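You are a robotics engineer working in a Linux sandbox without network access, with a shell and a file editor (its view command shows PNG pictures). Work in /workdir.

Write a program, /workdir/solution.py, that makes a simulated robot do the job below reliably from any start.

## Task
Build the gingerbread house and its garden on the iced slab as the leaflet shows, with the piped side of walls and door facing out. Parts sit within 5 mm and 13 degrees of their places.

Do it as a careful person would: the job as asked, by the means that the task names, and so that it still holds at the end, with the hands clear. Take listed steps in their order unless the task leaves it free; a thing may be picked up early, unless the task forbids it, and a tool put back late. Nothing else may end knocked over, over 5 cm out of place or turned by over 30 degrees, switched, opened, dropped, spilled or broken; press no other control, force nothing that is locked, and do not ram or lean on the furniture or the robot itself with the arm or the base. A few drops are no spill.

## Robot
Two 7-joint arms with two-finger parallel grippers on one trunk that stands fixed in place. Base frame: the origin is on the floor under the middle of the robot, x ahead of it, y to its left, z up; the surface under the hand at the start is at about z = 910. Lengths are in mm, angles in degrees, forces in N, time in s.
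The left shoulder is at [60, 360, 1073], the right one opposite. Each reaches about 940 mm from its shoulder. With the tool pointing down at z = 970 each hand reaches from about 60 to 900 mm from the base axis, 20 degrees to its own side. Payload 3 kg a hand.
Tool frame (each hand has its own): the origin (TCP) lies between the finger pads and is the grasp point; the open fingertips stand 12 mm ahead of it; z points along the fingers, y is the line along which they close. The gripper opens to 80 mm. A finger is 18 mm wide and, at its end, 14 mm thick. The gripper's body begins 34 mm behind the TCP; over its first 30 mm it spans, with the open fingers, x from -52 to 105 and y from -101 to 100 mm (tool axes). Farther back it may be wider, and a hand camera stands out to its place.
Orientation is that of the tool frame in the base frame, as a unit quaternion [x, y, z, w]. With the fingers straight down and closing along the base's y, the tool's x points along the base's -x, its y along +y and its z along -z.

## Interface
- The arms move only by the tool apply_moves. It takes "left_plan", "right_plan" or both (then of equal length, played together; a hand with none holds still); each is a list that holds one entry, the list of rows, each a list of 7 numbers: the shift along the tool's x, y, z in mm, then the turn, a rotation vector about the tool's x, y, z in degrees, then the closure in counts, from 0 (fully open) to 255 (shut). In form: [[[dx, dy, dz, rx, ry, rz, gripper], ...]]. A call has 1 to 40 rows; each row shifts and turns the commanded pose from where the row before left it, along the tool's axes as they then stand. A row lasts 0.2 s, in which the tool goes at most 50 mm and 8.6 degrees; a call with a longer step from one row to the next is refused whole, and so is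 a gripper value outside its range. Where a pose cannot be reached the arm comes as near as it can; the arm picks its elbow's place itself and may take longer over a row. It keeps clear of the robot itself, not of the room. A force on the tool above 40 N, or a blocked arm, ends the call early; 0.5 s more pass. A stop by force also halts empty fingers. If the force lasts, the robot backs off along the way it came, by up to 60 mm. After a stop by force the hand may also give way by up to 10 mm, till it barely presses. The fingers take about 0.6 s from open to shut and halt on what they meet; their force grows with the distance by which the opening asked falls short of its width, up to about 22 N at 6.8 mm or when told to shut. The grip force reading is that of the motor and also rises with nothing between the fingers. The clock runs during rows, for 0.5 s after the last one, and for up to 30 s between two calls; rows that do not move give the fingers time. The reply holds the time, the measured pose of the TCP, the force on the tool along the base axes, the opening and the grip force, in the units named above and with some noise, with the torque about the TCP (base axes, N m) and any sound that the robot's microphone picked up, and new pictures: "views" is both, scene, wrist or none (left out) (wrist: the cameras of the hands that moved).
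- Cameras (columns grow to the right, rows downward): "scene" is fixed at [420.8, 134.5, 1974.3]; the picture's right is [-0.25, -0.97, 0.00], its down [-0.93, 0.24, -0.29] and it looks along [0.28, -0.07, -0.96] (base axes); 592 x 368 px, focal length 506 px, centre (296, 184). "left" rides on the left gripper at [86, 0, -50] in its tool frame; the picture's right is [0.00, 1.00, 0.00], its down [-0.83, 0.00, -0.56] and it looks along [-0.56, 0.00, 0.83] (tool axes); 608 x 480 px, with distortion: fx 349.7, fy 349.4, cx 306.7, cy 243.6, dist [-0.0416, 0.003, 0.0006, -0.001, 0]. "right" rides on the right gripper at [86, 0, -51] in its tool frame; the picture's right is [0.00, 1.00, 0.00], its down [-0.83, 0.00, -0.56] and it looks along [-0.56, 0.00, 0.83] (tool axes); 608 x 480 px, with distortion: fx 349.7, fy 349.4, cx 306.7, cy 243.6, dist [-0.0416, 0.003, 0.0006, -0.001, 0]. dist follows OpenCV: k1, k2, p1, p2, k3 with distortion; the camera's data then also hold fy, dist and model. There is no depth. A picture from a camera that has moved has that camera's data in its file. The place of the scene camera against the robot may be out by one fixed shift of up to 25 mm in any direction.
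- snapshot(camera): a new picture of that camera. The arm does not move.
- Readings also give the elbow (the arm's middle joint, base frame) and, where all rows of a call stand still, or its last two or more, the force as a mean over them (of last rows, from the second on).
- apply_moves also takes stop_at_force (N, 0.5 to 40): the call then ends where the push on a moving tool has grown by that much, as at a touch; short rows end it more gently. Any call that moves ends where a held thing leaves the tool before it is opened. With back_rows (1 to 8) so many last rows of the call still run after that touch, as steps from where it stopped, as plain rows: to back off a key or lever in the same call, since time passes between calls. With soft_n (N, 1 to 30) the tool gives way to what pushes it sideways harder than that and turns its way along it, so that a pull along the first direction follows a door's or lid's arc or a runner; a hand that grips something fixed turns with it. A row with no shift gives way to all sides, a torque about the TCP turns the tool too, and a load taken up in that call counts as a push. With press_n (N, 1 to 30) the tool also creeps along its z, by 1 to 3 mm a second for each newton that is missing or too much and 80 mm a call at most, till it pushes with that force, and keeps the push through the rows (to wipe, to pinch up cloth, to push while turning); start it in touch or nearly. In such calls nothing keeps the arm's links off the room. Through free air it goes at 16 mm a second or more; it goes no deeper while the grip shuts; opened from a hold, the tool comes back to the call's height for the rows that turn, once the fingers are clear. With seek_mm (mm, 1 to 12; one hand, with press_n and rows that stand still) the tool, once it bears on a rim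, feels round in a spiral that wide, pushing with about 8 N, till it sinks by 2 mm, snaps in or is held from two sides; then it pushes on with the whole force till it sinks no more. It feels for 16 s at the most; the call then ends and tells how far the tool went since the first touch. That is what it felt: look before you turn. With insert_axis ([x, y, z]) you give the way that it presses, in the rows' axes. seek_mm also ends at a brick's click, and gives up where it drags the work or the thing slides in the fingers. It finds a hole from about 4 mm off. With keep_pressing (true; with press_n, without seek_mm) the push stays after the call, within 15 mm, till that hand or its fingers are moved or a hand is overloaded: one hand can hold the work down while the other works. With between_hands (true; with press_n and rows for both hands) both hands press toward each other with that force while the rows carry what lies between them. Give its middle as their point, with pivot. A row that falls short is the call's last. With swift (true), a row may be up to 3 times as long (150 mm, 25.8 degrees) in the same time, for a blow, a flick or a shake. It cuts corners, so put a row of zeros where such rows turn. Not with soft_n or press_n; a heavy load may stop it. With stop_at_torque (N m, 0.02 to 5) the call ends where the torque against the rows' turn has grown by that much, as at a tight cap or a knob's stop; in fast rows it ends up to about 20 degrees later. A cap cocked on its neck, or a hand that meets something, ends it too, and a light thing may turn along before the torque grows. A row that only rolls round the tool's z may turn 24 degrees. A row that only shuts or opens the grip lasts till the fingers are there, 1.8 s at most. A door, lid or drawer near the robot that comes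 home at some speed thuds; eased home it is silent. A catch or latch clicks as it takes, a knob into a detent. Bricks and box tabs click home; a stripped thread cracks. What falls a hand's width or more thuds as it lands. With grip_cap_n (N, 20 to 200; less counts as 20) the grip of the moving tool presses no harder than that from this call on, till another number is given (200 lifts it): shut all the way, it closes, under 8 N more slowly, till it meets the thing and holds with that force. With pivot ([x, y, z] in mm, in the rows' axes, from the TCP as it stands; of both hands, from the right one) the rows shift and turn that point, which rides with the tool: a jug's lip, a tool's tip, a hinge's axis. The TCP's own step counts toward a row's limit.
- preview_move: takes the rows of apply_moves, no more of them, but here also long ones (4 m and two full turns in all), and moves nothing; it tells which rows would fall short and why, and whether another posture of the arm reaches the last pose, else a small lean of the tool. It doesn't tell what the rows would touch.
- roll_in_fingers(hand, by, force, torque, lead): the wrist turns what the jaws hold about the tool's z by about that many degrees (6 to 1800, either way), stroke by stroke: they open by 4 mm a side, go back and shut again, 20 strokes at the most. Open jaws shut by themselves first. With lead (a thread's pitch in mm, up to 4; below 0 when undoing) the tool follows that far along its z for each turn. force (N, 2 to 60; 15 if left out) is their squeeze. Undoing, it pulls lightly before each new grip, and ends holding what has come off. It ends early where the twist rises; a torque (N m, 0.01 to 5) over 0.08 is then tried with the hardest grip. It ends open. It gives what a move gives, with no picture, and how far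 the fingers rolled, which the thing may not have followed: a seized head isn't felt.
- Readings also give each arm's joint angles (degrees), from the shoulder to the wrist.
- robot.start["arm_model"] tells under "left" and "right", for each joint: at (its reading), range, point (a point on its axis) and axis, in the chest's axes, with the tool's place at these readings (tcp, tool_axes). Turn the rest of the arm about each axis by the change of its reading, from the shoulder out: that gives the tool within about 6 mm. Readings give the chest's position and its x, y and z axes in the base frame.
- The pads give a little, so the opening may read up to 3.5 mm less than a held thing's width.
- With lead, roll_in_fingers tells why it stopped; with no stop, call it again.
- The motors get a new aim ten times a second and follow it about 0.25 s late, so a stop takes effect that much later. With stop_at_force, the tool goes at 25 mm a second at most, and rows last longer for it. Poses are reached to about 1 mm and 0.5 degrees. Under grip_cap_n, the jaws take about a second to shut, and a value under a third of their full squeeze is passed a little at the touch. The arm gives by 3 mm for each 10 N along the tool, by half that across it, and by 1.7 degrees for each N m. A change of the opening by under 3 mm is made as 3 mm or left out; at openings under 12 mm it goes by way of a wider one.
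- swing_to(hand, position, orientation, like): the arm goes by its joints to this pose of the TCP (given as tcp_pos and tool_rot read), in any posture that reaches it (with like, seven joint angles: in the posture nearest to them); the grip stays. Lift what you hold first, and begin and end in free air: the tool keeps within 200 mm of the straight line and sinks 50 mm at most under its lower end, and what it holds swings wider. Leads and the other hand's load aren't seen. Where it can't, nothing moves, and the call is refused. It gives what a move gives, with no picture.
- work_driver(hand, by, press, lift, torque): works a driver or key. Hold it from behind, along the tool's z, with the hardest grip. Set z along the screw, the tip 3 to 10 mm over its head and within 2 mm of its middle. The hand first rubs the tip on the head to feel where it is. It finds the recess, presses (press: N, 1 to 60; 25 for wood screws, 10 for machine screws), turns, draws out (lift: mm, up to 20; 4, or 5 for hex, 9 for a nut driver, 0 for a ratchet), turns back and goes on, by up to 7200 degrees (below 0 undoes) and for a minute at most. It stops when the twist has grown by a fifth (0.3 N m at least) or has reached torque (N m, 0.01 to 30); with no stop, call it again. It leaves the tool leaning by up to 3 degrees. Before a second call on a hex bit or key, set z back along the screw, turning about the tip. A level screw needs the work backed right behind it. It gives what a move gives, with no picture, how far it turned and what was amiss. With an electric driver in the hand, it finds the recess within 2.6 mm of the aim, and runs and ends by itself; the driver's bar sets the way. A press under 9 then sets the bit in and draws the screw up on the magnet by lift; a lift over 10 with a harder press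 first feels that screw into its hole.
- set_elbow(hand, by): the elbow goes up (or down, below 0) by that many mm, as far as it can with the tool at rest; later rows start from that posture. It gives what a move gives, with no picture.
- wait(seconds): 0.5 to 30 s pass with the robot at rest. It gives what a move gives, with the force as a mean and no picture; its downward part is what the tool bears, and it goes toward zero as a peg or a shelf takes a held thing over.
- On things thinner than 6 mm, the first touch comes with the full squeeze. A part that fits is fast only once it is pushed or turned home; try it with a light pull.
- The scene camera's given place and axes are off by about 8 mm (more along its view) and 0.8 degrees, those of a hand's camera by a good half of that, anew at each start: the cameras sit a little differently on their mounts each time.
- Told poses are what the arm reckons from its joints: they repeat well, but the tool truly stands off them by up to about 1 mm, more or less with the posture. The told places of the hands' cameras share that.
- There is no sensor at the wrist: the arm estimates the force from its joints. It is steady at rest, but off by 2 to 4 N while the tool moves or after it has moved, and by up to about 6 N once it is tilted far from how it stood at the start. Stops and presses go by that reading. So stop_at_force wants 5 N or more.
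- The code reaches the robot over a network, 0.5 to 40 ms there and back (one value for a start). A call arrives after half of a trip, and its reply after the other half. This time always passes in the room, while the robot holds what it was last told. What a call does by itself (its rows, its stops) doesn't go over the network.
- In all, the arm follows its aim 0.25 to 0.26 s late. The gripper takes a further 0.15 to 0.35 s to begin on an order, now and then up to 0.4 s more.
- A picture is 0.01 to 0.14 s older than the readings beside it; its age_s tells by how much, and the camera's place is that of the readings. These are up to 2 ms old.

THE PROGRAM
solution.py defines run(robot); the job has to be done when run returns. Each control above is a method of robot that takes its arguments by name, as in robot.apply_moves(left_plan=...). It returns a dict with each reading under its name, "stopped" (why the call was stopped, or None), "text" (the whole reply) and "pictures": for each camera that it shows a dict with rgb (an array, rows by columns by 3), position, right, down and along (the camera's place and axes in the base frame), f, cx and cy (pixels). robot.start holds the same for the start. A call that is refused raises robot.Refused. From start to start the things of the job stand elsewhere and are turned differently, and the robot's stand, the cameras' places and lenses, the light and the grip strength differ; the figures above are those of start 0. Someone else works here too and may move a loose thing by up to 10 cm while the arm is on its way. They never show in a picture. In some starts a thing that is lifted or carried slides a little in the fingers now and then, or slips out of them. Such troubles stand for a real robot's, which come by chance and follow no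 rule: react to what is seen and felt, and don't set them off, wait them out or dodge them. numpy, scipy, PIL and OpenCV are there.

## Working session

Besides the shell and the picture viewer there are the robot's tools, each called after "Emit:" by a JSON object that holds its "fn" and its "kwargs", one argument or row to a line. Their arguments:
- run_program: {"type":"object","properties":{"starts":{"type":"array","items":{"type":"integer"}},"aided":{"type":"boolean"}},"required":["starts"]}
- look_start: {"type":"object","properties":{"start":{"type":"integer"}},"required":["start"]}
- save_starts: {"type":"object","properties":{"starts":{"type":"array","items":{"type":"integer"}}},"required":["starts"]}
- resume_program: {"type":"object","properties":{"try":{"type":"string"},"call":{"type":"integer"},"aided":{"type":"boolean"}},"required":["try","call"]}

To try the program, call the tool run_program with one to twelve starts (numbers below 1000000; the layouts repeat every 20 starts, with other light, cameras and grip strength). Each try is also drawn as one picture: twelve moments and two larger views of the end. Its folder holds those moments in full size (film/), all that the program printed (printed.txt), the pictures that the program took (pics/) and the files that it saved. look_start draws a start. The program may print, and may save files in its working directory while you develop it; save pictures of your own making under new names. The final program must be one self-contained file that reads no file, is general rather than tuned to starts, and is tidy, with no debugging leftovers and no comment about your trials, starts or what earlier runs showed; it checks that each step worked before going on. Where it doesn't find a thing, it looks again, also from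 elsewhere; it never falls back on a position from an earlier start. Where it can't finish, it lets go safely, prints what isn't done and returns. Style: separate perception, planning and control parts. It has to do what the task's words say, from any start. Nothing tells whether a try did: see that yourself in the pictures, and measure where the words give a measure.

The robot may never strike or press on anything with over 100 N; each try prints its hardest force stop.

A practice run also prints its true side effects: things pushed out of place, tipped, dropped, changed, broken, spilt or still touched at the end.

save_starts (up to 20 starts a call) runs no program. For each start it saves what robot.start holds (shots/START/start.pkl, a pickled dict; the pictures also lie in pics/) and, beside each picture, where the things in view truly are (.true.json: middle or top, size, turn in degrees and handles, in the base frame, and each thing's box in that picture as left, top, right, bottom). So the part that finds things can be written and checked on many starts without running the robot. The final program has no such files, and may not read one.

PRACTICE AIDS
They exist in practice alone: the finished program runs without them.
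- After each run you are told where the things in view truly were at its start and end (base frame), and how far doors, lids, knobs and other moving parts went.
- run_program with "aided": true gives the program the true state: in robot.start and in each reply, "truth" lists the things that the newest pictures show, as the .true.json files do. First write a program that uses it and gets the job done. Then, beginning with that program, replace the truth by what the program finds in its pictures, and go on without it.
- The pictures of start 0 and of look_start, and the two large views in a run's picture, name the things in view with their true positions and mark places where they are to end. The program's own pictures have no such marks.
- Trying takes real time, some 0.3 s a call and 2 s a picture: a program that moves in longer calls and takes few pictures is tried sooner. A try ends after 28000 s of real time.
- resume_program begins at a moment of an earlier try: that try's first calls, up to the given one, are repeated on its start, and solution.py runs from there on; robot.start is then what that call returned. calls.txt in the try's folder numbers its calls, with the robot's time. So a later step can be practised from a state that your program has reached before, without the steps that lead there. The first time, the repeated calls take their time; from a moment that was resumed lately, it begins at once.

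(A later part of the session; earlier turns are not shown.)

```bash
cd /workdir; cat src/c_vision.py
```

```text
# --------------------------------------------------------------------------------------------
# Perception: pictures, colours, coarse search and edge fitting
# --------------------------------------------------------------------------------------------

CAMERA_IN_TOOL = shift(86.05, 0, -51) @ turn(z=90) @ turn(x=-34.23)
LOOKALIKES = {
    "dark": ("black", "brown", "chocolate", "green", "hand", "red"),
    "chocolate": ("black", "brown", "dark", "hand"),
    "brown": ("black", "chocolate", "dark", "piping", "red"),
    "piping": ("", "black", "dark", "green", "hand", "pink", "white", "wood", "yellow"),
    "white": ("", "hand", "pink", "piping"),
    "wood": ("brown", "chocolate", "green", "yellow"),
    "pink": ("", "red", "white"),
    "red": ("dark",), "green": (), "yellow": ("piping",)}


def ramp(values, zero_at, one_at):
    return np.clip((values - zero_at) / (one_at - zero_at), 0, 1)


class Offset:
    """An unknown small correction of a pose, with its expected spread in mm and degrees."""

    def __init__(self, spread):
        self.spread = np.maximum(spread, 1e-4)
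        self.value = np.zeros(6)


class Camera:
    """What is learnt about a hand camera: how it sits on its mount, and how it shows white."""

    def __init__(self):
        self.mount = Offset([4, 4, 8, 0.5, 0.5, 0.5])
        self.gains = np.ones(3, np.float32)


class Shot:
    """One picture, together with the hands as they stood when it was taken."""

    def __init__(self, picture, camera, hands=()):
        self.rgb, self.camera, self.hands = np.asarray(picture["rgb"], np.float32), camera, list(hands)
        left, _, right = np.linalg.svd(np.array([picture["right"], picture["down"], picture["along"]], float).T)
        self.told = shift(*picture["position"])
        self.told[:3, :3] = left @ right
        self.focal = np.array([picture["f"], picture.get("fy", picture["f"])])
        self.centre = np.array([picture["cx"], picture["cy"]])
        self.distortion = np.asarray(picture.get("dist", np.zeros(5)), float)
        self.error = Offset([0.35, 0.35, 0.35, 0.03, 0.03, 0.03])
        self.cues = {}

    @property
    def pose(self):
        return self.told @ twist(self.camera.mount.value) @ twist(self.error.value)

    def project(self, points):
        local = apply(inverse(self.pose), points)
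        x, y = np.moveaxis(np.clip(local[..., :2] / np.maximum(local[..., 2:], 1), -2, 2), -1, 0)
        k1, k2, p1, p2, k3 = self.distortion
        r2 = x * x + y * y
        gain = 1 + r2 * (k1 + r2 * (k2 + r2 * k3))
        flat = np.stack([x * gain + 2 * p1 * x * y + p2 * (r2 + 2 * x * x),
                         y * gain + p1 * (r2 + 2 * y * y) + 2 * p2 * x * y], -1)
        return flat * self.focal + self.centre

    def shows(self, pixels, border=4):
        return ((pixels > border) & (pixels < np.array(self.rgb.shape[1::-1]) - 1 - border)).all(-1)

    def cue(self, colour):
        """For each pixel, from 0 to 1, how much it looks like the given colour of the kit."""
        if colour not in self.cues:
            self.cues[colour] = colour_cue(cv2.GaussianBlur(self.rgb, (0, 0), 0.6) * self.camera.gains, colour)
        return self.cues[colour]


def colour_cue(rgb, colour):
    red, green, blue = np.moveaxis(np.log(rgb + 12), -1, 0)
    warmth, yellowness = red - green, green - blue
    grey = rgb.mean(2)
    if colour in ("dark", "chocolate"):
        surround = cv2.morphologyEx(grey, cv2.MORPH_CLOSE, np.ones((61, 61) if colour == "dark" else (15, 15), np.uint8))
        return ramp(grey / (surround + 1), 0.65, 0.35) if colour == "dark" else ramp(grey / (surround + 1), 0.8, 0.5)
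    if colour in ("brown", "piping"):
        brown = ramp(warmth - 0.4 * yellowness, 0.18, 0.38) * ramp(warmth - yellowness, 1.0, 0.6)
        return brown if colour == "brown" else 1 - brown
    if colour == "red":
        return ramp(warmth - yellowness, 0.25, 0.65)
    if colour == "green":
        return ramp(-warmth, 0.15, 0.45)
    if colour == "yellow":
        return ramp(yellowness - 1.3 * warmth, 0.45, 0.75) * ramp(-warmth, 0.4, 0.2)
    if colour == "wood":
        return ramp(yellowness - 0.3 * warmth, 0.14, 0.28)
    if colour == "pink":
        return ramp(warmth - yellowness, 0.12, 0.25) * ramp(yellowness, 0.15, 0.0)
    return ramp(np.abs(warmth) + np.abs(yellowness), 0.36, 0.16) * ramp(grey, 50, 90)


def sample(image, pixels):
    pixels = pixels.astype(np.float32)
    return cv2.remap(image, pixels[..., 0], pixels[..., 1], cv2.INTER_LINEAR)


def cast(things, origin, points):
    """What the lines of sight through points meet first: its distance, its index and its colour."""
    rays = unit(points - origin)
    depth, owner, colour = np.full(len(rays), np.inf), np.full(len(rays), -1), np.full(len(rays), "", "U12")
    for index, thing in enumerate(things):
        pose = thing.pose
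        distance, piece = thing.shape.hit(apply(inverse(pose), origin), rays @ pose[:3, :3])
        nearer = distance < depth
        depth[nearer], owner[nearer], colour[nearer] = distance[nearer], index, thing.shape.colours[piece[nearer]]
    return depth, owner, colour


def outline(thing, colour, others, eye, focal=350.0):
    """The points of a thing's edges that part one of its colours from other colours, seen from eye.

    Returns the points in the thing's frame, and for each a step of one pixel out of the colour.
    """
    local, directions, normals, colours = thing.shape.edges
    local_eye = apply(inverse(thing.pose), eye)
    keep = (np.einsum("nfk,nk->nf", normals, local_eye - local).max(1) > 0) & (colours == colour)
    local, normals, sight = local[keep], normals[keep], local[keep] - local_eye
    distance = np.linalg.norm(sight, axis=1)
    across = unit(np.cross(sight, directions[keep])) * distance[:, None] / focal
    probes = apply(thing.pose, local + np.array([-1.2, -0.1, 0.1, 2.5, -2.5, 1.2])[:, None, None] * across)
    depth, owner, met = (a.reshape(6, -1) for a in cast([thing, *others], eye, probes.reshape(-1, 3)))
    inside = (owner == 0) & (met == colour)
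    outside = ~np.isin(met, (colour, *LOOKALIKES[colour])) & ((owner == 0) | (depth > distance - 4))
    forwards = inside[0] & inside[1] & outside[2] & outside[3]
    backwards = inside[5] & inside[2] & outside[1] & outside[4]
    across = across * np.where(forwards, 1, -1)[:, None]
    rounding = unit(across) - normals.sum(1) / (1 + dot(normals[:, 0], normals[:, 1]))
    on_silhouette = np.where(forwards, owner[2], owner[1]) != 0
    local = local + thing.shape.bevel * on_silhouette[:, None] * dot(rounding, unit(across)) * unit(across)
    return local[forwards | backwards], across[forwards | backwards]


def edge_slopes(points, normals, camera, focal, frame):
    """How far edge points move in a picture as they shift along and turn about a frame's axes."""
    seen = apply(inverse(camera), points)
    pull = normals * focal / seen[:, 2:]
    pull = np.c_[pull, -(pull * seen[:, :2]).sum(1) / seen[:, 2]] @ camera[:3, :3].T @ frame[:3, :3]
    return np.c_[pull, np.radians(np.cross(apply(inverse(frame), points), pull))]


class EdgeMatch:
    """The outline of one of a thing's colours, paired with the edges that a picture shows near it."""

    def __init__(self, thing, colour, others, shot, reach):
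        self.thing, self.colour, self.shot = thing, colour, shot
        local, across = outline(thing, colour, [*others, *shot.hands], shot.pose[:3, 3], shot.focal[0])
        pixels = shot.project(apply(thing.pose, local))
        seen = shot.shows(pixels)
        self.expected = int(seen.sum())
        self.local, self.normals, self.targets = np.zeros((0, 3)), np.zeros((0, 2)), np.zeros((0, 2))
        if self.expected:
            local, pixels = local[seen], pixels[seen]
            normals = self.image_normals(local, across[seen], pixels)
            offsets, found = self.find_edges(pixels, normals, reach)
            self.local, self.normals = local[found], normals[found]
            self.targets = (pixels + normals * offsets[:, None])[found]

    def image_normals(self, local, across, pixels):
        sight = local - apply(inverse(self.thing.pose), self.shot.pose[:3, 3])
        along = self.shot.project(apply(self.thing.pose, local + np.cross(unit(sight), across))) - pixels
        outwards = self.shot.project(apply(self.thing.pose, local + across)) - pixels
        normals = unit(along[:, ::-1] * [1, -1])
        return normals * np.sign((normals * outwards).sum(1))[:, None]

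    def find_edges(self, pixels, normals, reach):
        """Along each normal: where the colour ends, first by its cue and then by the light's mix."""
        steps = np.arange(-reach - 2, reach + 2.01, 0.5)
        cue = sample(self.shot.cue(self.colour), pixels[:, None] + steps[:, None] * normals[:, None])
        kernel = np.array([[1, 1, 1, 1, 0, -1, -1, -1, -1]], np.float32) / 4
        drop, steps = cv2.filter2D(cue, -1, kernel)[:, 4:-4], steps[4:-4]
        best = (drop * np.exp(-0.4 * (steps / reach) ** 2)).argmax(1)
        rows = np.arange(len(best))
        fine = steps[best][:, None] + np.arange(-3, 3.01, 0.25)
        light = (sample(self.shot.rgb, pixels[:, None] + fine[..., None] * normals[:, None]) / 255) ** 2
        contrast = unit(light[:, -8:].mean(1) - light[:, :8].mean(1))
        profile = np.einsum("nsk,nk->ns", light, contrast)
        slope = cv2.GaussianBlur(profile[:, 4:] - profile[:, :-4], (7, 1), 1.5)
        peak = slope[:, 2:-2].argmax(1) + 2
        before, top, after = (slope[rows, peak + k] for k in (-1, 0, 1))
        between = np.clip(0.5 * (before - after) / np.minimum(before - 2 * top + after, -1e-6), -1, 1)
        return fine[rows, peak + 2] + 0.25 * between, drop[rows, best] > 0.35

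    def residuals(self):
        return ((self.shot.project(apply(self.thing.pose, self.local)) - self.targets) * self.normals).sum(1)

    @property
    def matched(self):
        return int((np.abs(self.residuals()) < 1.2).sum())

    def slopes(self, frame):
        return edge_slopes(apply(self.thing.pose, self.local), self.normals, self.shot.pose, self.shot.focal, frame)


class Unknown:
    """A thing whose pose is to be fitted, and how it may move along and about a frame's axes."""

    def __init__(self, thing, spread, frame=None):
        self.thing, self.offset = thing, Offset(spread)
        self.frame = shift(*thing.middle) if frame is None else frame
        self.local = inverse(self.frame) @ thing.pose
        self.expected = self.matched = 0

    @property
    def support(self):
        """The share of the expected outline that the pictures bear out."""
        return self.matched / max(self.expected, 12)

    def update(self):
        self.thing.pose = self.frame @ twist(self.offset.value) @ self.local


def fit(unknowns, shots, scene, reaches=(6, 4, 2.5, 2), calibrate=False):
    """Moves things, and within their own accuracy the cameras, till outlines and pictures agree."""
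    offsets = [unknown.offset for unknown in unknowns] + [shot.error for shot in shots]
    offsets += list({shot.camera.mount for shot in shots}) if calibrate else []
    column = {offset: slice(6 * k, 6 * k + 6) for k, offset in enumerate(offsets)}
    stiffness = np.concatenate([offset.spread for offset in offsets]) ** -2.0
    for reach in reaches:
        matches = [(unknown, EdgeMatch(unknown.thing, colour, [t for t in scene if t is not unknown.thing], shot, reach))
                   for unknown in unknowns for colour in unknown.thing.colours for shot in shots]
        for tolerance in (reach / 2, reach / 3, reach / 4, reach / 4):
            normal = np.diag(stiffness)
            gradient = stiffness * np.concatenate([offset.value for offset in offsets])
            for unknown, match in matches:
                residuals = match.residuals()
                slopes = np.zeros((len(residuals), len(stiffness)))
                slopes[:, column[unknown.offset]] = match.slopes(unknown.frame @ shift(*unknown.offset.value[:3]))
                for offset in (match.shot.error, match.shot.camera.mount):
                    if offset in column:
                        slopes[:, column[offset]] = -match.slopes(match.shot.pose)
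                weights = 1 / (tolerance ** 2 + residuals ** 2) / (1 + (residuals / (3 * tolerance)) ** 2)
                normal += slopes.T @ (slopes * weights[:, None])
                gradient += slopes.T @ (residuals * weights)
            step = np.linalg.solve(normal, -gradient)
            for offset in offsets:
                offset.value = offset.value + step[column[offset]]
            for unknown in unknowns:
                unknown.update()
    for unknown in unknowns:
        unknown.matches = [match for owner, match in matches if owner is unknown]
        unknown.expected = sum(match.expected for match in unknown.matches)
        unknown.matched = sum(match.matched for match in unknown.matches)
    return unknowns[0].support


def fill(canvas, pixels, value):
    cv2.fillConvexPoly(canvas, cv2.convexHull(np.int32(np.round(pixels * 8))), value, shift=3)


class Clues:
    """What pictures say for and against each colour, apart from the things that are known."""

    def __init__(self, shots, scene):
        self.shots, self.scene, self.maps = shots, scene, {}

    def evidence(self, shot, colour):
        """From -1 to 1; zero where a hand is in the way or a known thing explains the colour."""
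        if (shot, colour) not in self.maps:
            silent, back = np.zeros(shot.rgb.shape[:2], np.uint8), inverse(shot.pose)
            for thing in [*self.scene, *shot.hands]:
                for piece_colour, corners in thing.shape.pieces:
                    if piece_colour in (colour, "hand", *LOOKALIKES[colour]):
                        points = apply(thing.pose, corners)
                        if apply(back, points)[:, 2].min() > 15:
                            fill(silent, shot.project(points), 1)
            self.maps[shot, colour] = (2 * shot.cue(colour) - 1) * (cv2.dilate(silent, np.ones((7, 7), np.uint8)) == 0)
        return self.maps[shot, colour]


class Floor:
    """A picture's evidence for a colour, laid out on a level plane round a centre."""

    def __init__(self, clues, shot, colour, centre, half_size, cell):
        self.colour, self.centre, self.cell, self.eye = colour, centre, cell, shot.pose[:3, 3]
        self.half = int(half_size / cell)
        steps = np.arange(-self.half, self.half + 1) * cell
        self.evidence = sample(clues.evidence(shot, colour), shot.project(centre + np.dstack(np.meshgrid(steps, steps, [0]))))

    def cells(self, points):
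        """Where points fall on the plane as the camera sees them, in cells from its centre."""
        sight = points - self.eye
        on_plane = self.eye + sight * (self.centre[2] - self.eye[2]) / np.minimum(sight[..., 2:], -1)
        return (on_plane - self.centre)[..., :2] / self.cell

    def agreement(self, shape, pose, rim):
        """How well the patches that a shape shows of this colour fit, for each cell of its middle."""
        middle = self.cells(apply(pose, shape.middle))
        cells, grow = self.cells(apply(pose, shape.corners)) - middle, max(1, round(rim / self.cell))
        half = min(int(np.abs(cells).max()) + grow + 1, self.half)
        inside, whole = np.zeros((2, 2 * half + 1, 2 * half + 1), np.uint8)
        fill(whole, cells + half, 1)
        rows, columns = np.nonzero(whole)
        ground = self.centre + np.c_[columns - half + middle[0], rows - half + middle[1], 0 * rows] * self.cell
        depth, _, colours = cast([Thing("trial", shape, pose=pose)], self.eye, ground)
        inside[rows, columns], whole[rows, columns] = colours == self.colour, np.isfinite(depth)
        around = cv2.dilate(inside, np.ones((2 * grow + 1,) * 2, np.uint8)) - inside
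        if inside.sum() < 0.65 * whole.sum():
            around *= whole
        template = np.float32(inside / max(inside.sum(), 1) - around / max(around.sum(), 1)) / 2
        return cv2.filter2D(self.evidence, -1, template, borderType=cv2.BORDER_CONSTANT)


def sweep(shape, colour, clues, centre, turns, radius, lifts=(0,), cell=1.5, rim=4):
    """Tries a shape at each given orientation, with its middle anywhere near centre.

    Returns (score, pose) for the best place at each orientation, best first. Each picture
    adds up to 1 to the score.
    """
    half_size = radius + 1.5 * shape.radius + 2 * max(np.abs(lifts))
    floors = [Floor(clues, shot, colour, centre, half_size, cell) for shot in clues.shots
              if shot.shows(shot.project(centre), -350 * radius / np.linalg.norm(shot.pose[:3, 3] - centre))]
    steps = np.arange(-radius, radius + cell / 2, cell)
    middles = centre + np.stack(np.meshgrid(steps, steps, lifts), -1).reshape(len(steps), -1, 3)
    lookups = [floor.cells(middles) + floor.half for floor in floors]
    results = []
    for orientation in turns:
        pose = placed_at(centre, orientation) @ shift(*-shape.middle)
        scores = np.zeros(middles.shape[:2])
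        for floor, lookup in zip(floors, lookups):
            scores += sample(floor.agreement(shape, pose, rim), lookup)
        best = np.unravel_index(scores.argmax(), scores.shape)
        results.append((float(scores[best]), shift(*middles[best] - centre) @ pose))
    return sorted(results, key=lambda result: -result[0])
```

```bash
cd /workdir; cat src/d_planning.py
```

```text
# --------------------------------------------------------------------------------------------
# Planning: reach, clearance, routes, viewpoints and grasps
# --------------------------------------------------------------------------------------------

DOWN = turn(y=180)
FULL_REACH = 712.0
UPPER_ARM, FOREARM, WRIST_OFFSET, WRIST_TO_TCP = 326.6, 392.8, 88.0, 207.0
HAND_BALLS = np.array([(0, y, -70, 45) for y in (-68, -23, 23, 68)]
                      + [(88, 0, -70, 32), (0, 0, -15, 45), (0, 0, -140, 55), (0, 0, -215, 62)], float)
UNDERSIDE = unit(box((-1, 0, 1), (-1, 0, 1), (-1,)))


class Posture:
    """How an arm stands, elbow up, for each of a stack of tool poses."""

    def __init__(self, shoulder, poses):
        self.poses = poses = np.reshape(poses, (-1, 4, 4))
        axis = poses[:, :3, 2]
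        forearm = unit(poses[:, :3, 3] - WRIST_TO_TCP * axis - shoulder)
        for _ in range(4):
            outwards = unit(forearm - axis * dot(forearm, axis))
            wrist = poses[:, :3, 3] - WRIST_TO_TCP * axis - WRIST_OFFSET * outwards
            along, span = unit(wrist - shoulder), np.linalg.norm(wrist - shoulder, axis=1, keepdims=True)
            above, length = unit(UP - along * along[:, 2:]), np.clip(span, 200, UPPER_ARM + FOREARM - 1)
            ahead = (UPPER_ARM ** 2 - FOREARM ** 2 + length ** 2) / (2 * length)
            rise = np.sqrt(UPPER_ARM ** 2 - ahead ** 2)
            slope = np.arctan2(rise, length - ahead) + np.radians(12.1)
            forearm = along * np.cos(slope) - above * np.sin(slope)
        elbow = shoulder + ahead * along + rise * above
        self.reach, self.bend = span[:, 0], angle_between(forearm, axis)
        self.swivel = angle_between(np.cross(forearm, axis), np.cross(above, along))
        roll = np.degrees(np.arctan2(dot(outwards, poses[:, :3, 1]), -dot(outwards, poses[:, :3, 0])))[:, 0]
        self.roll = (225 - np.sign(shoulder[1]) * roll) % 360 - 225
        self.links = np.stack([elbow + (wrist - elbow) * share for share in np.linspace(0, 1, 6)], 1)

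    @property
    def strain(self):
        """Zero for an easy pose, growing towards the joints' ends, and infinite beyond them."""
        shares = np.array([(self.reach - 680) / (FULL_REACH - 680), (400 - self.reach) / 100, (40 - self.bend) / 32,
                           (self.bend - 140) / 25, (self.swivel - 60) / 50, (np.abs(self.roll + 45) - 120) / 35])
        return np.where(shares.max(0) > 1, np.inf, 2 * (np.maximum(shares, 0) ** 2).sum(0))

    @property
    def underside(self):
        return np.concatenate([self.links[:, k, None] + 70 * UNDERSIDE for k in (3, 4, 5)], 1)

    def balls(self):
        """Centres and radii of balls that cover the arm."""
        centres = np.concatenate([self.links, apply(self.poses, HAND_BALLS[:, :3])], 1)
        return centres, np.r_[np.full(self.links.shape[1], 75), HAND_BALLS[:, 3]]

    def room_from(self, other):
        """For each pose, the distance to the nearest part of another arm's postures."""
        (mine, radii), (theirs, _) = self.balls(), other.balls()
        distances = np.linalg.norm(mine[:, None, :, None] - theirs[None, :, None], axis=-1)
        return (distances - radii[:, None] - radii).min((1, 2, 3))


class HeightMap:
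    """The heights that a travelling hand has to stay above: the things' tops with a margin."""

    CELL, CORNER, SIZE = 4.0, np.array([0.0, -900.0]), (350, 450)

    def __init__(self, things, margin, lowest):
        tops = np.full(self.SIZE, -np.inf, np.float32)
        for thing in things:
            points = apply(thing.pose, thing.shape.cloud)
            np.maximum.at(tops, self.cells(points), points[:, 2])
        width = 2 * round(margin / self.CELL) + 1
        grown = cv2.dilate(tops, cv2.getStructuringElement(cv2.MORPH_ELLIPSE, (width, width)))
        self.heights = np.maximum(grown + margin, lowest)

    def cells(self, points):
        cells = np.clip(((points[..., :2] - self.CORNER) / self.CELL).astype(int), 0, np.subtract(self.SIZE, 1))
        return cells[..., 0], cells[..., 1]

    def lift(self, posture, points):
        """How far each pose has to rise for the arm, and points that ride on the tool, to be clear."""
        points = np.concatenate([apply(posture.poses, points), posture.underside], 1)
        return np.maximum((self.heights[self.cells(points)] - points[..., 2]).max(1), 0)


def hand_points(gap):
    cloud = hand_shape(10 * int(np.ceil(gap / 10))).cloud
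    return cloud[cloud[:, 2] > -112]


def stride(a, b):
    """The length of a move, with a degree counted as five millimetres."""
    step = untwist(inverse(a) @ b)
    return max(np.linalg.norm(step[:3]), 5 * np.linalg.norm(step[3:]))


def blend(a, b, share):
    return a @ twist(share * untwist(inverse(a) @ b))


def glide(shoulder, start, end):
    """Close poses from start to end in a straight line, rolling the way that the wrist can follow."""
    tilt = aligning(start[:3, 2], end[:3, 2])
    roll = untwist(inverse(tilt @ start) @ end)[5]
    paths = []
    for way in (roll, roll - np.copysign(360, roll)):
        shares = np.linspace(0, 1, int(max(stride(start, end), 5 * abs(way)) / 12) + 2)
        paths.append(np.array([placed_at(start[:3, 3] + share * (end - start)[:3, 3],
                                         twist(share * untwist(tilt)) @ start @ turn(z=share * way)) for share in shares]))
    return min(paths, key=lambda path: np.abs(np.diff(Posture(shoulder, path).roll)).max() > 180)


def eased(shoulder, path):
    """The path with the tool leaning outwards wherever the arm would not reach otherwise."""
    path = path.copy()
    for _ in range(40):
        for k in np.nonzero(Posture(shoulder, path).reach > FULL_REACH + 1)[0]:
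            axis = unit(np.cross(path[k, :3, 3] - shoulder, UP))
            path[k] = about(path[k, :3, 3], turn(*axis)) @ path[k]
    return path


def route(shoulder, start, end, points, heights):
    """A path that rises as far as needed, crosses over all that is in the way, and comes down."""
    path = glide(shoulder, start, end)
    for _ in range(3):
        levels = path[:, 2, 3] + heights.lift(Posture(shoulder, eased(shoulder, path)), points)
        path[:, 2, 3] = np.minimum(np.maximum.accumulate(levels), np.maximum.accumulate(levels[::-1])[::-1])
        steps = np.arange(len(path))
        path[:, 2, 3] = (path[:, 2, 3] - 12 * np.abs(steps[:, None] - steps)).max(1)
    rise, descent = glide(shoulder, start, path[0]), glide(shoulder, path[-1], end)
    return np.concatenate([[start], eased(shoulder, np.concatenate([rise[1:-1], path, descent[1:-1]])), [end]])


class Viewpoints:
    """The poses from which an arm's camera can look at a point, clear of the scene and the other arm."""

    def __init__(self, shoulder, point, distances, heights, other=None):
        grid = np.array(list(itertools.product(range(-180, 180, 15), range(25, 100, 10), distances, (0, -14, 14))))
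        azimuth, depression = np.radians(grid[:, :2].T)
        sights = np.c_[np.cos(depression) * np.cos(azimuth), np.cos(depression) * np.sin(azimuth), -np.sin(depression)]
        eyes = point - grid[:, 2:3] * sights
        poses = np.tile(np.eye(4), (len(grid), 1, 1))
        poses[:, :3, :3] = Rotation.from_euler("ZY", np.c_[grid[:, 0], 124 + grid[:, 1] + grid[:, 3]], True).as_matrix()
        poses[:, :3, 3] = eyes - poses[:, :3, :3] @ CAMERA_IN_TOOL[:3, 3]
        costs = Posture(shoulder, poses).strain + np.abs(grid[:, 3]) / 20
        keep = np.nonzero(np.isfinite(costs))[0]
        posture = Posture(shoulder, poses[keep])
        free = heights.lift(posture, hand_points(80)[::3]) <= 0
        keep = keep[free if other is None else free & (posture.room_from(other) > 35)]
        self.point, self.poses, self.eyes, self.costs = point, poses[keep], eyes[keep], costs[keep]

    def nearest(self, azimuth, depression):
        """The pose that looks most nearly in the given direction."""
        wish = apply(turn(z=azimuth) @ turn(y=depression), (1, 0, 0))
        askew = (np.degrees(np.arctan2(-self.poses[:, 0, 1], self.poses[:, 1, 1])) - azimuth + 180) % 360 - 180
        return self.poses[np.argmin(self.costs + angle_between(self.point - self.eyes, wish) / 6 + np.abs(askew) / 30)]

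    def best_for(self, thing, others, eyes, start):
        """The pose whose picture, added to those from other eyes, tells most about a thing's pose."""
        known = np.diag(np.array([5, 5, 5, 8, 8, 8]) ** -2.0) + sum(information(thing, others, eye) for eye in eyes)
        costs = self.costs + np.array([stride(start, pose) for pose in self.poses]) / 500
        lever = np.r_[1, 1, 1, np.full(3, np.radians(thing.shape.radius))] ** 2
        tried = []
        for k in np.argsort(costs):
            if len(tried) < 30 and all(np.linalg.norm(self.eyes[k] - self.eyes[j]) > 70 for _, j in tried):
                doubt = np.sqrt(np.diag(np.linalg.inv(known + information(thing, others, self.eyes[k]))) @ lever)
                tried.append((6 * np.log(doubt) + costs[k], k))
        return self.poses[min(tried)[1]]


def information(thing, others, eye):
    """The normal matrix that a picture from eye would add to the fit of a thing's pose."""
    total = np.zeros((6, 6))
    for colour in thing.colours:
        local, across = outline(thing, colour, others, eye)
        pull = across / dot(across, across)
        slopes = np.c_[pull, np.radians(np.cross(local - thing.shape.middle, pull))]
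        total += slopes.T @ slopes
    return total


class Surroundings:
    """The things near a point, for exact checks of a hand's clearance."""

    def __init__(self, things, point, backdrop):
        near = [thing for thing in things if np.linalg.norm(thing.middle - point) < thing.shape.radius + 170]
        self.trays = [(inverse(thing.pose), thing.shape) for thing in near if not isinstance(thing, Part)]
        self.edges, self.points = (
            np.vstack([np.zeros((0, 3))] + [apply(thing.pose, thing.shape.cloud if of_parts else thing.shape.edges[0])
                                            for thing in near if isinstance(thing, Part) == of_parts])
            for of_parts in (False, True))
        self.backdrop, self.heights = backdrop, HeightMap(things, 10, TABLE + 20)

    def room(self, pose, gap):
        """The hand's distance from the surroundings, up to 8 mm; that from table and trays counts double."""
        corners = apply(pose, hand_shape(gap).corners)
        low = corners[corners[:, 2] < TABLE + 32]
        room = 2 * min([corners[:, 2].min() - TABLE]
                       + [shape.distance(apply(back, low)).min() for back, shape in self.trays if len(low)])
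        if room > 1:
            room = min(room, hand_room(pose, gap, self.points))
        return min(room, 2 * hand_room(pose, gap, self.edges)) if room > 1 else room

    def hindrance(self, shoulder, tools):
        """For each tool pose, the cost of the arm's strain and of its nearness to the scene and the leaflet."""
        posture = Posture(shoulder, tools)
        corners = apply(inverse(self.backdrop.pose) @ tools, hand_shape(40).corners)
        depths = -self.backdrop.shape.distance(corners.reshape(-1, 3)).reshape(len(tools), -1).min(1)
        costs = np.maximum(posture.strain, Posture(shoulder, shift(z=20) @ tools).strain) + np.maximum(depths, 0) / 10
        return np.where(self.heights.lift(posture, np.zeros((0, 3))) > 0, np.inf, costs)


def hand_room(pose, gap, points):
    """The hand's distance from points, counted up to 8 mm."""
    local = pose[:3, :3].T @ (points - pose[:3, 3]).T
    x, y, z = np.abs(local[0]), np.abs(local[1]), local[2]
    near = ((z < -26) & (((x < 31) & (y < 110)) | ((y < 27) & (x < 115)))) | ((z < 20) & (x < 19) & (y < gap / 2 + 34))
    return hand_shape(gap).distance(local.T[near]).min(initial=8.0) if near.any() else 8.0


@dataclass
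class Hold:
    """A part's pose, the tool's pose on it and the opening with which the fingers come or go."""
    cost: float
    part: np.ndarray = None
    tool: np.ndarray = None
    gap: int = 80


@dataclass
class Transfer:
    arm: object
    grip: Grip
    pick: Hold
    put: Hold

    @property
    def cost(self):
        return self.grip.cost + self.pick.cost + self.put.cost


def best_hold(part, grip, poses, costs, around, limit, lying=None):
    """Of the poses in which a part may be held, the one at which a grip is easiest and has most room.

    Till the fingers shut, the part may be lying otherwise.
    """
    best = Hold(limit)
    for k in np.argsort(costs):
        if not costs[k] < best.cost:
            break
        tool, own_points = poses[k] @ grip.pose, apply(poses[k] if lying is None else lying, part.shape.cloud)
        for play in (9, 6, 3.5):
            gap, cost = min(80, round(grip.width + 2 * play)), costs[k] + (9 - play) / 6
            needed = max(6 / (max(best.cost - cost, 0) + 1), 1)
            room = 2 * hand_room(tool, gap, own_points) if cost < best.cost else 0
            for step in (0, 15, 35, 60):
                for way in (tool @ shift(z=-step), shift(z=step) @ tool)[:1 + bool(step)]:
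                    room = min(room, around.room(way, gap)) if room > needed else room
            if room > needed:
                best = Hold(cost + max(6 / room - 1, 0), poses[k], tool, gap)
    return best


def start_poses(part):
    """The poses in which a part may be taken, and their costs. A lying rod swings into line as the fingers shut."""
    poses = level(part) @ part.kind.symmetries
    swings = (0, -12, 12, -24, 24) if part.kind is WAFERS else (0,)
    return (np.concatenate([about(part.middle, turn(z=swing)) @ poses for swing in swings]),
            np.repeat(np.abs(swings) / 4, len(poses)))


def plan_transfer(arms, part, goals, goal_costs, world, limit=24.0):
    """The arm and grip that take a part most easily from where it is to one of the goal poses."""
    things, (starts, start_costs) = world.scene(part), start_poses(part)
    here = Surroundings(things, part.middle, world.backdrop)
    there = Surroundings(things, goals[:, :3, 3].mean(0), world.backdrop)
    options = []
    for arm, grip in itertools.product(arms, part.kind.grips):
        picks = here.hindrance(arm.shoulder, starts @ grip.pose) + start_costs
        picks += max(0, -part.middle[1] * np.sign(arm.shoulder[1])) / 100
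        if np.isfinite(picks.min()):
            puts = there.hindrance(arm.shoulder, goals @ grip.pose) + goal_costs
            options.append((grip.cost + picks.min() + puts.min(), arm, grip, picks, puts))
    best = None
    for bound, arm, grip, picks, puts in sorted(options, key=lambda option: option[0]):
        if bound >= limit:
            break
        pick = best_hold(part, grip, starts, picks, here, limit - grip.cost - puts.min(), part.pose)
        if pick.tool is not None:
            put = best_hold(part, grip, goals, puts, there, limit - grip.cost - pick.cost)
            if put.tool is not None:
                best = Transfer(arm, grip, pick, put)
                limit = best.cost - 0.3
    return best


def level(part):
    """A part's pose; a round one is turned about its own axis so that its y axis lies level."""
    return part.pose @ turn(z=heading(part.pose[2, :2])) if part.kind.round else part.pose


def seat_goals(part, slab):
    """The poses in which a part may be let go over its seat, and their costs."""
    seats = slab.pose @ part.seat @ part.kind.symmetries
    lifts = np.array([0.7, 2.5, 4.5])
    return np.concatenate([shift(z=lift) @ seats for lift in lifts]), np.repeat(lifts - lifts[0], len(seats))


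def parking_goals(part, world):
    """Poses in which a part may be let go on a free spot of the board, and their costs.

    A gumdrop may lean a little, since it then drops onto its foot.
    """
    board, rest = world.board, part.kind.rests[0]
    others = np.vstack([apply(thing.pose, thing.shape.cloud) for thing in world.scene(part, board)])
    spots = apply(board.pose, box(range(-88, -57, 10), range(25, 160, 10), (0,)))
    spot = max(spots, key=lambda spot: np.linalg.norm((others - spot)[:, :2], axis=1).min())
    leans = (0, 10, 20, 30) if part.kind in GUMDROP_KINDS.values() else (0,)
    goals, costs = [], []
    for yaw, lean in itertools.product(range(0, 360, 15), leans):
        orientation = turn(z=yaw) @ turn(y=-lean) @ rest
        goal = placed_at(spot + (resting_height(part.shape, orientation) + 1.5) * UP, orientation) @ shift(*-part.shape.middle)
        overhang = board.shape.distance(apply(inverse(board.pose) @ shift(z=-4) @ goal, part.shape.corners)).max()
        room = part.shape.distance(apply(inverse(goal), others)).min()
        goals.append(goal)
        costs.append((lean / 15) ** 2 + max(12 - room, 0) + max(overhang - part.shape.radius / 2, 0))
    return np.array(goals), np.array(costs)


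def footprint_room(tray, others, move):
    """The least distance from other things that a tray keeps while it slides by a level move."""
    points = np.vstack([apply(thing.pose, thing.shape.cloud) for thing in others])
    points = apply(inverse(tray.pose), points[points[:, 2] < TABLE + 25])
    low, high = tray.shape.corners.min(0)[:2], tray.shape.corners.max(0)[:2]
    steps = np.linspace(0, 1, 12)[:, None, None] * (move @ tray.pose[:3, :3])[:2]
    return np.maximum(low - points[:, :2] + steps, points[:, :2] - steps - high).max(2).min()


def plan_draw(tray, shoulder, point, reach, others):
    """The shortest slide of a tray, clear of other things, that brings a point on it within reach of a shoulder."""
    moves = box(range(0, -241, -8), range(-48, 49, 8), (0,))
    excess = np.linalg.norm((apply(tray.pose, point) + moves - shoulder)[:, :2], axis=1) - reach
    costs = np.linalg.norm(moves * [1, 1.5, 1], axis=1) + 20 * np.maximum(excess, 0)
    wanted = min(footprint_room(tray, others, np.zeros(3)), 8)
    return moves[min(np.argsort(costs)[:100],
                     key=lambda k: costs[k] + 15 * max(wanted - footprint_room(tray, others, moves[k]), 0))]
```

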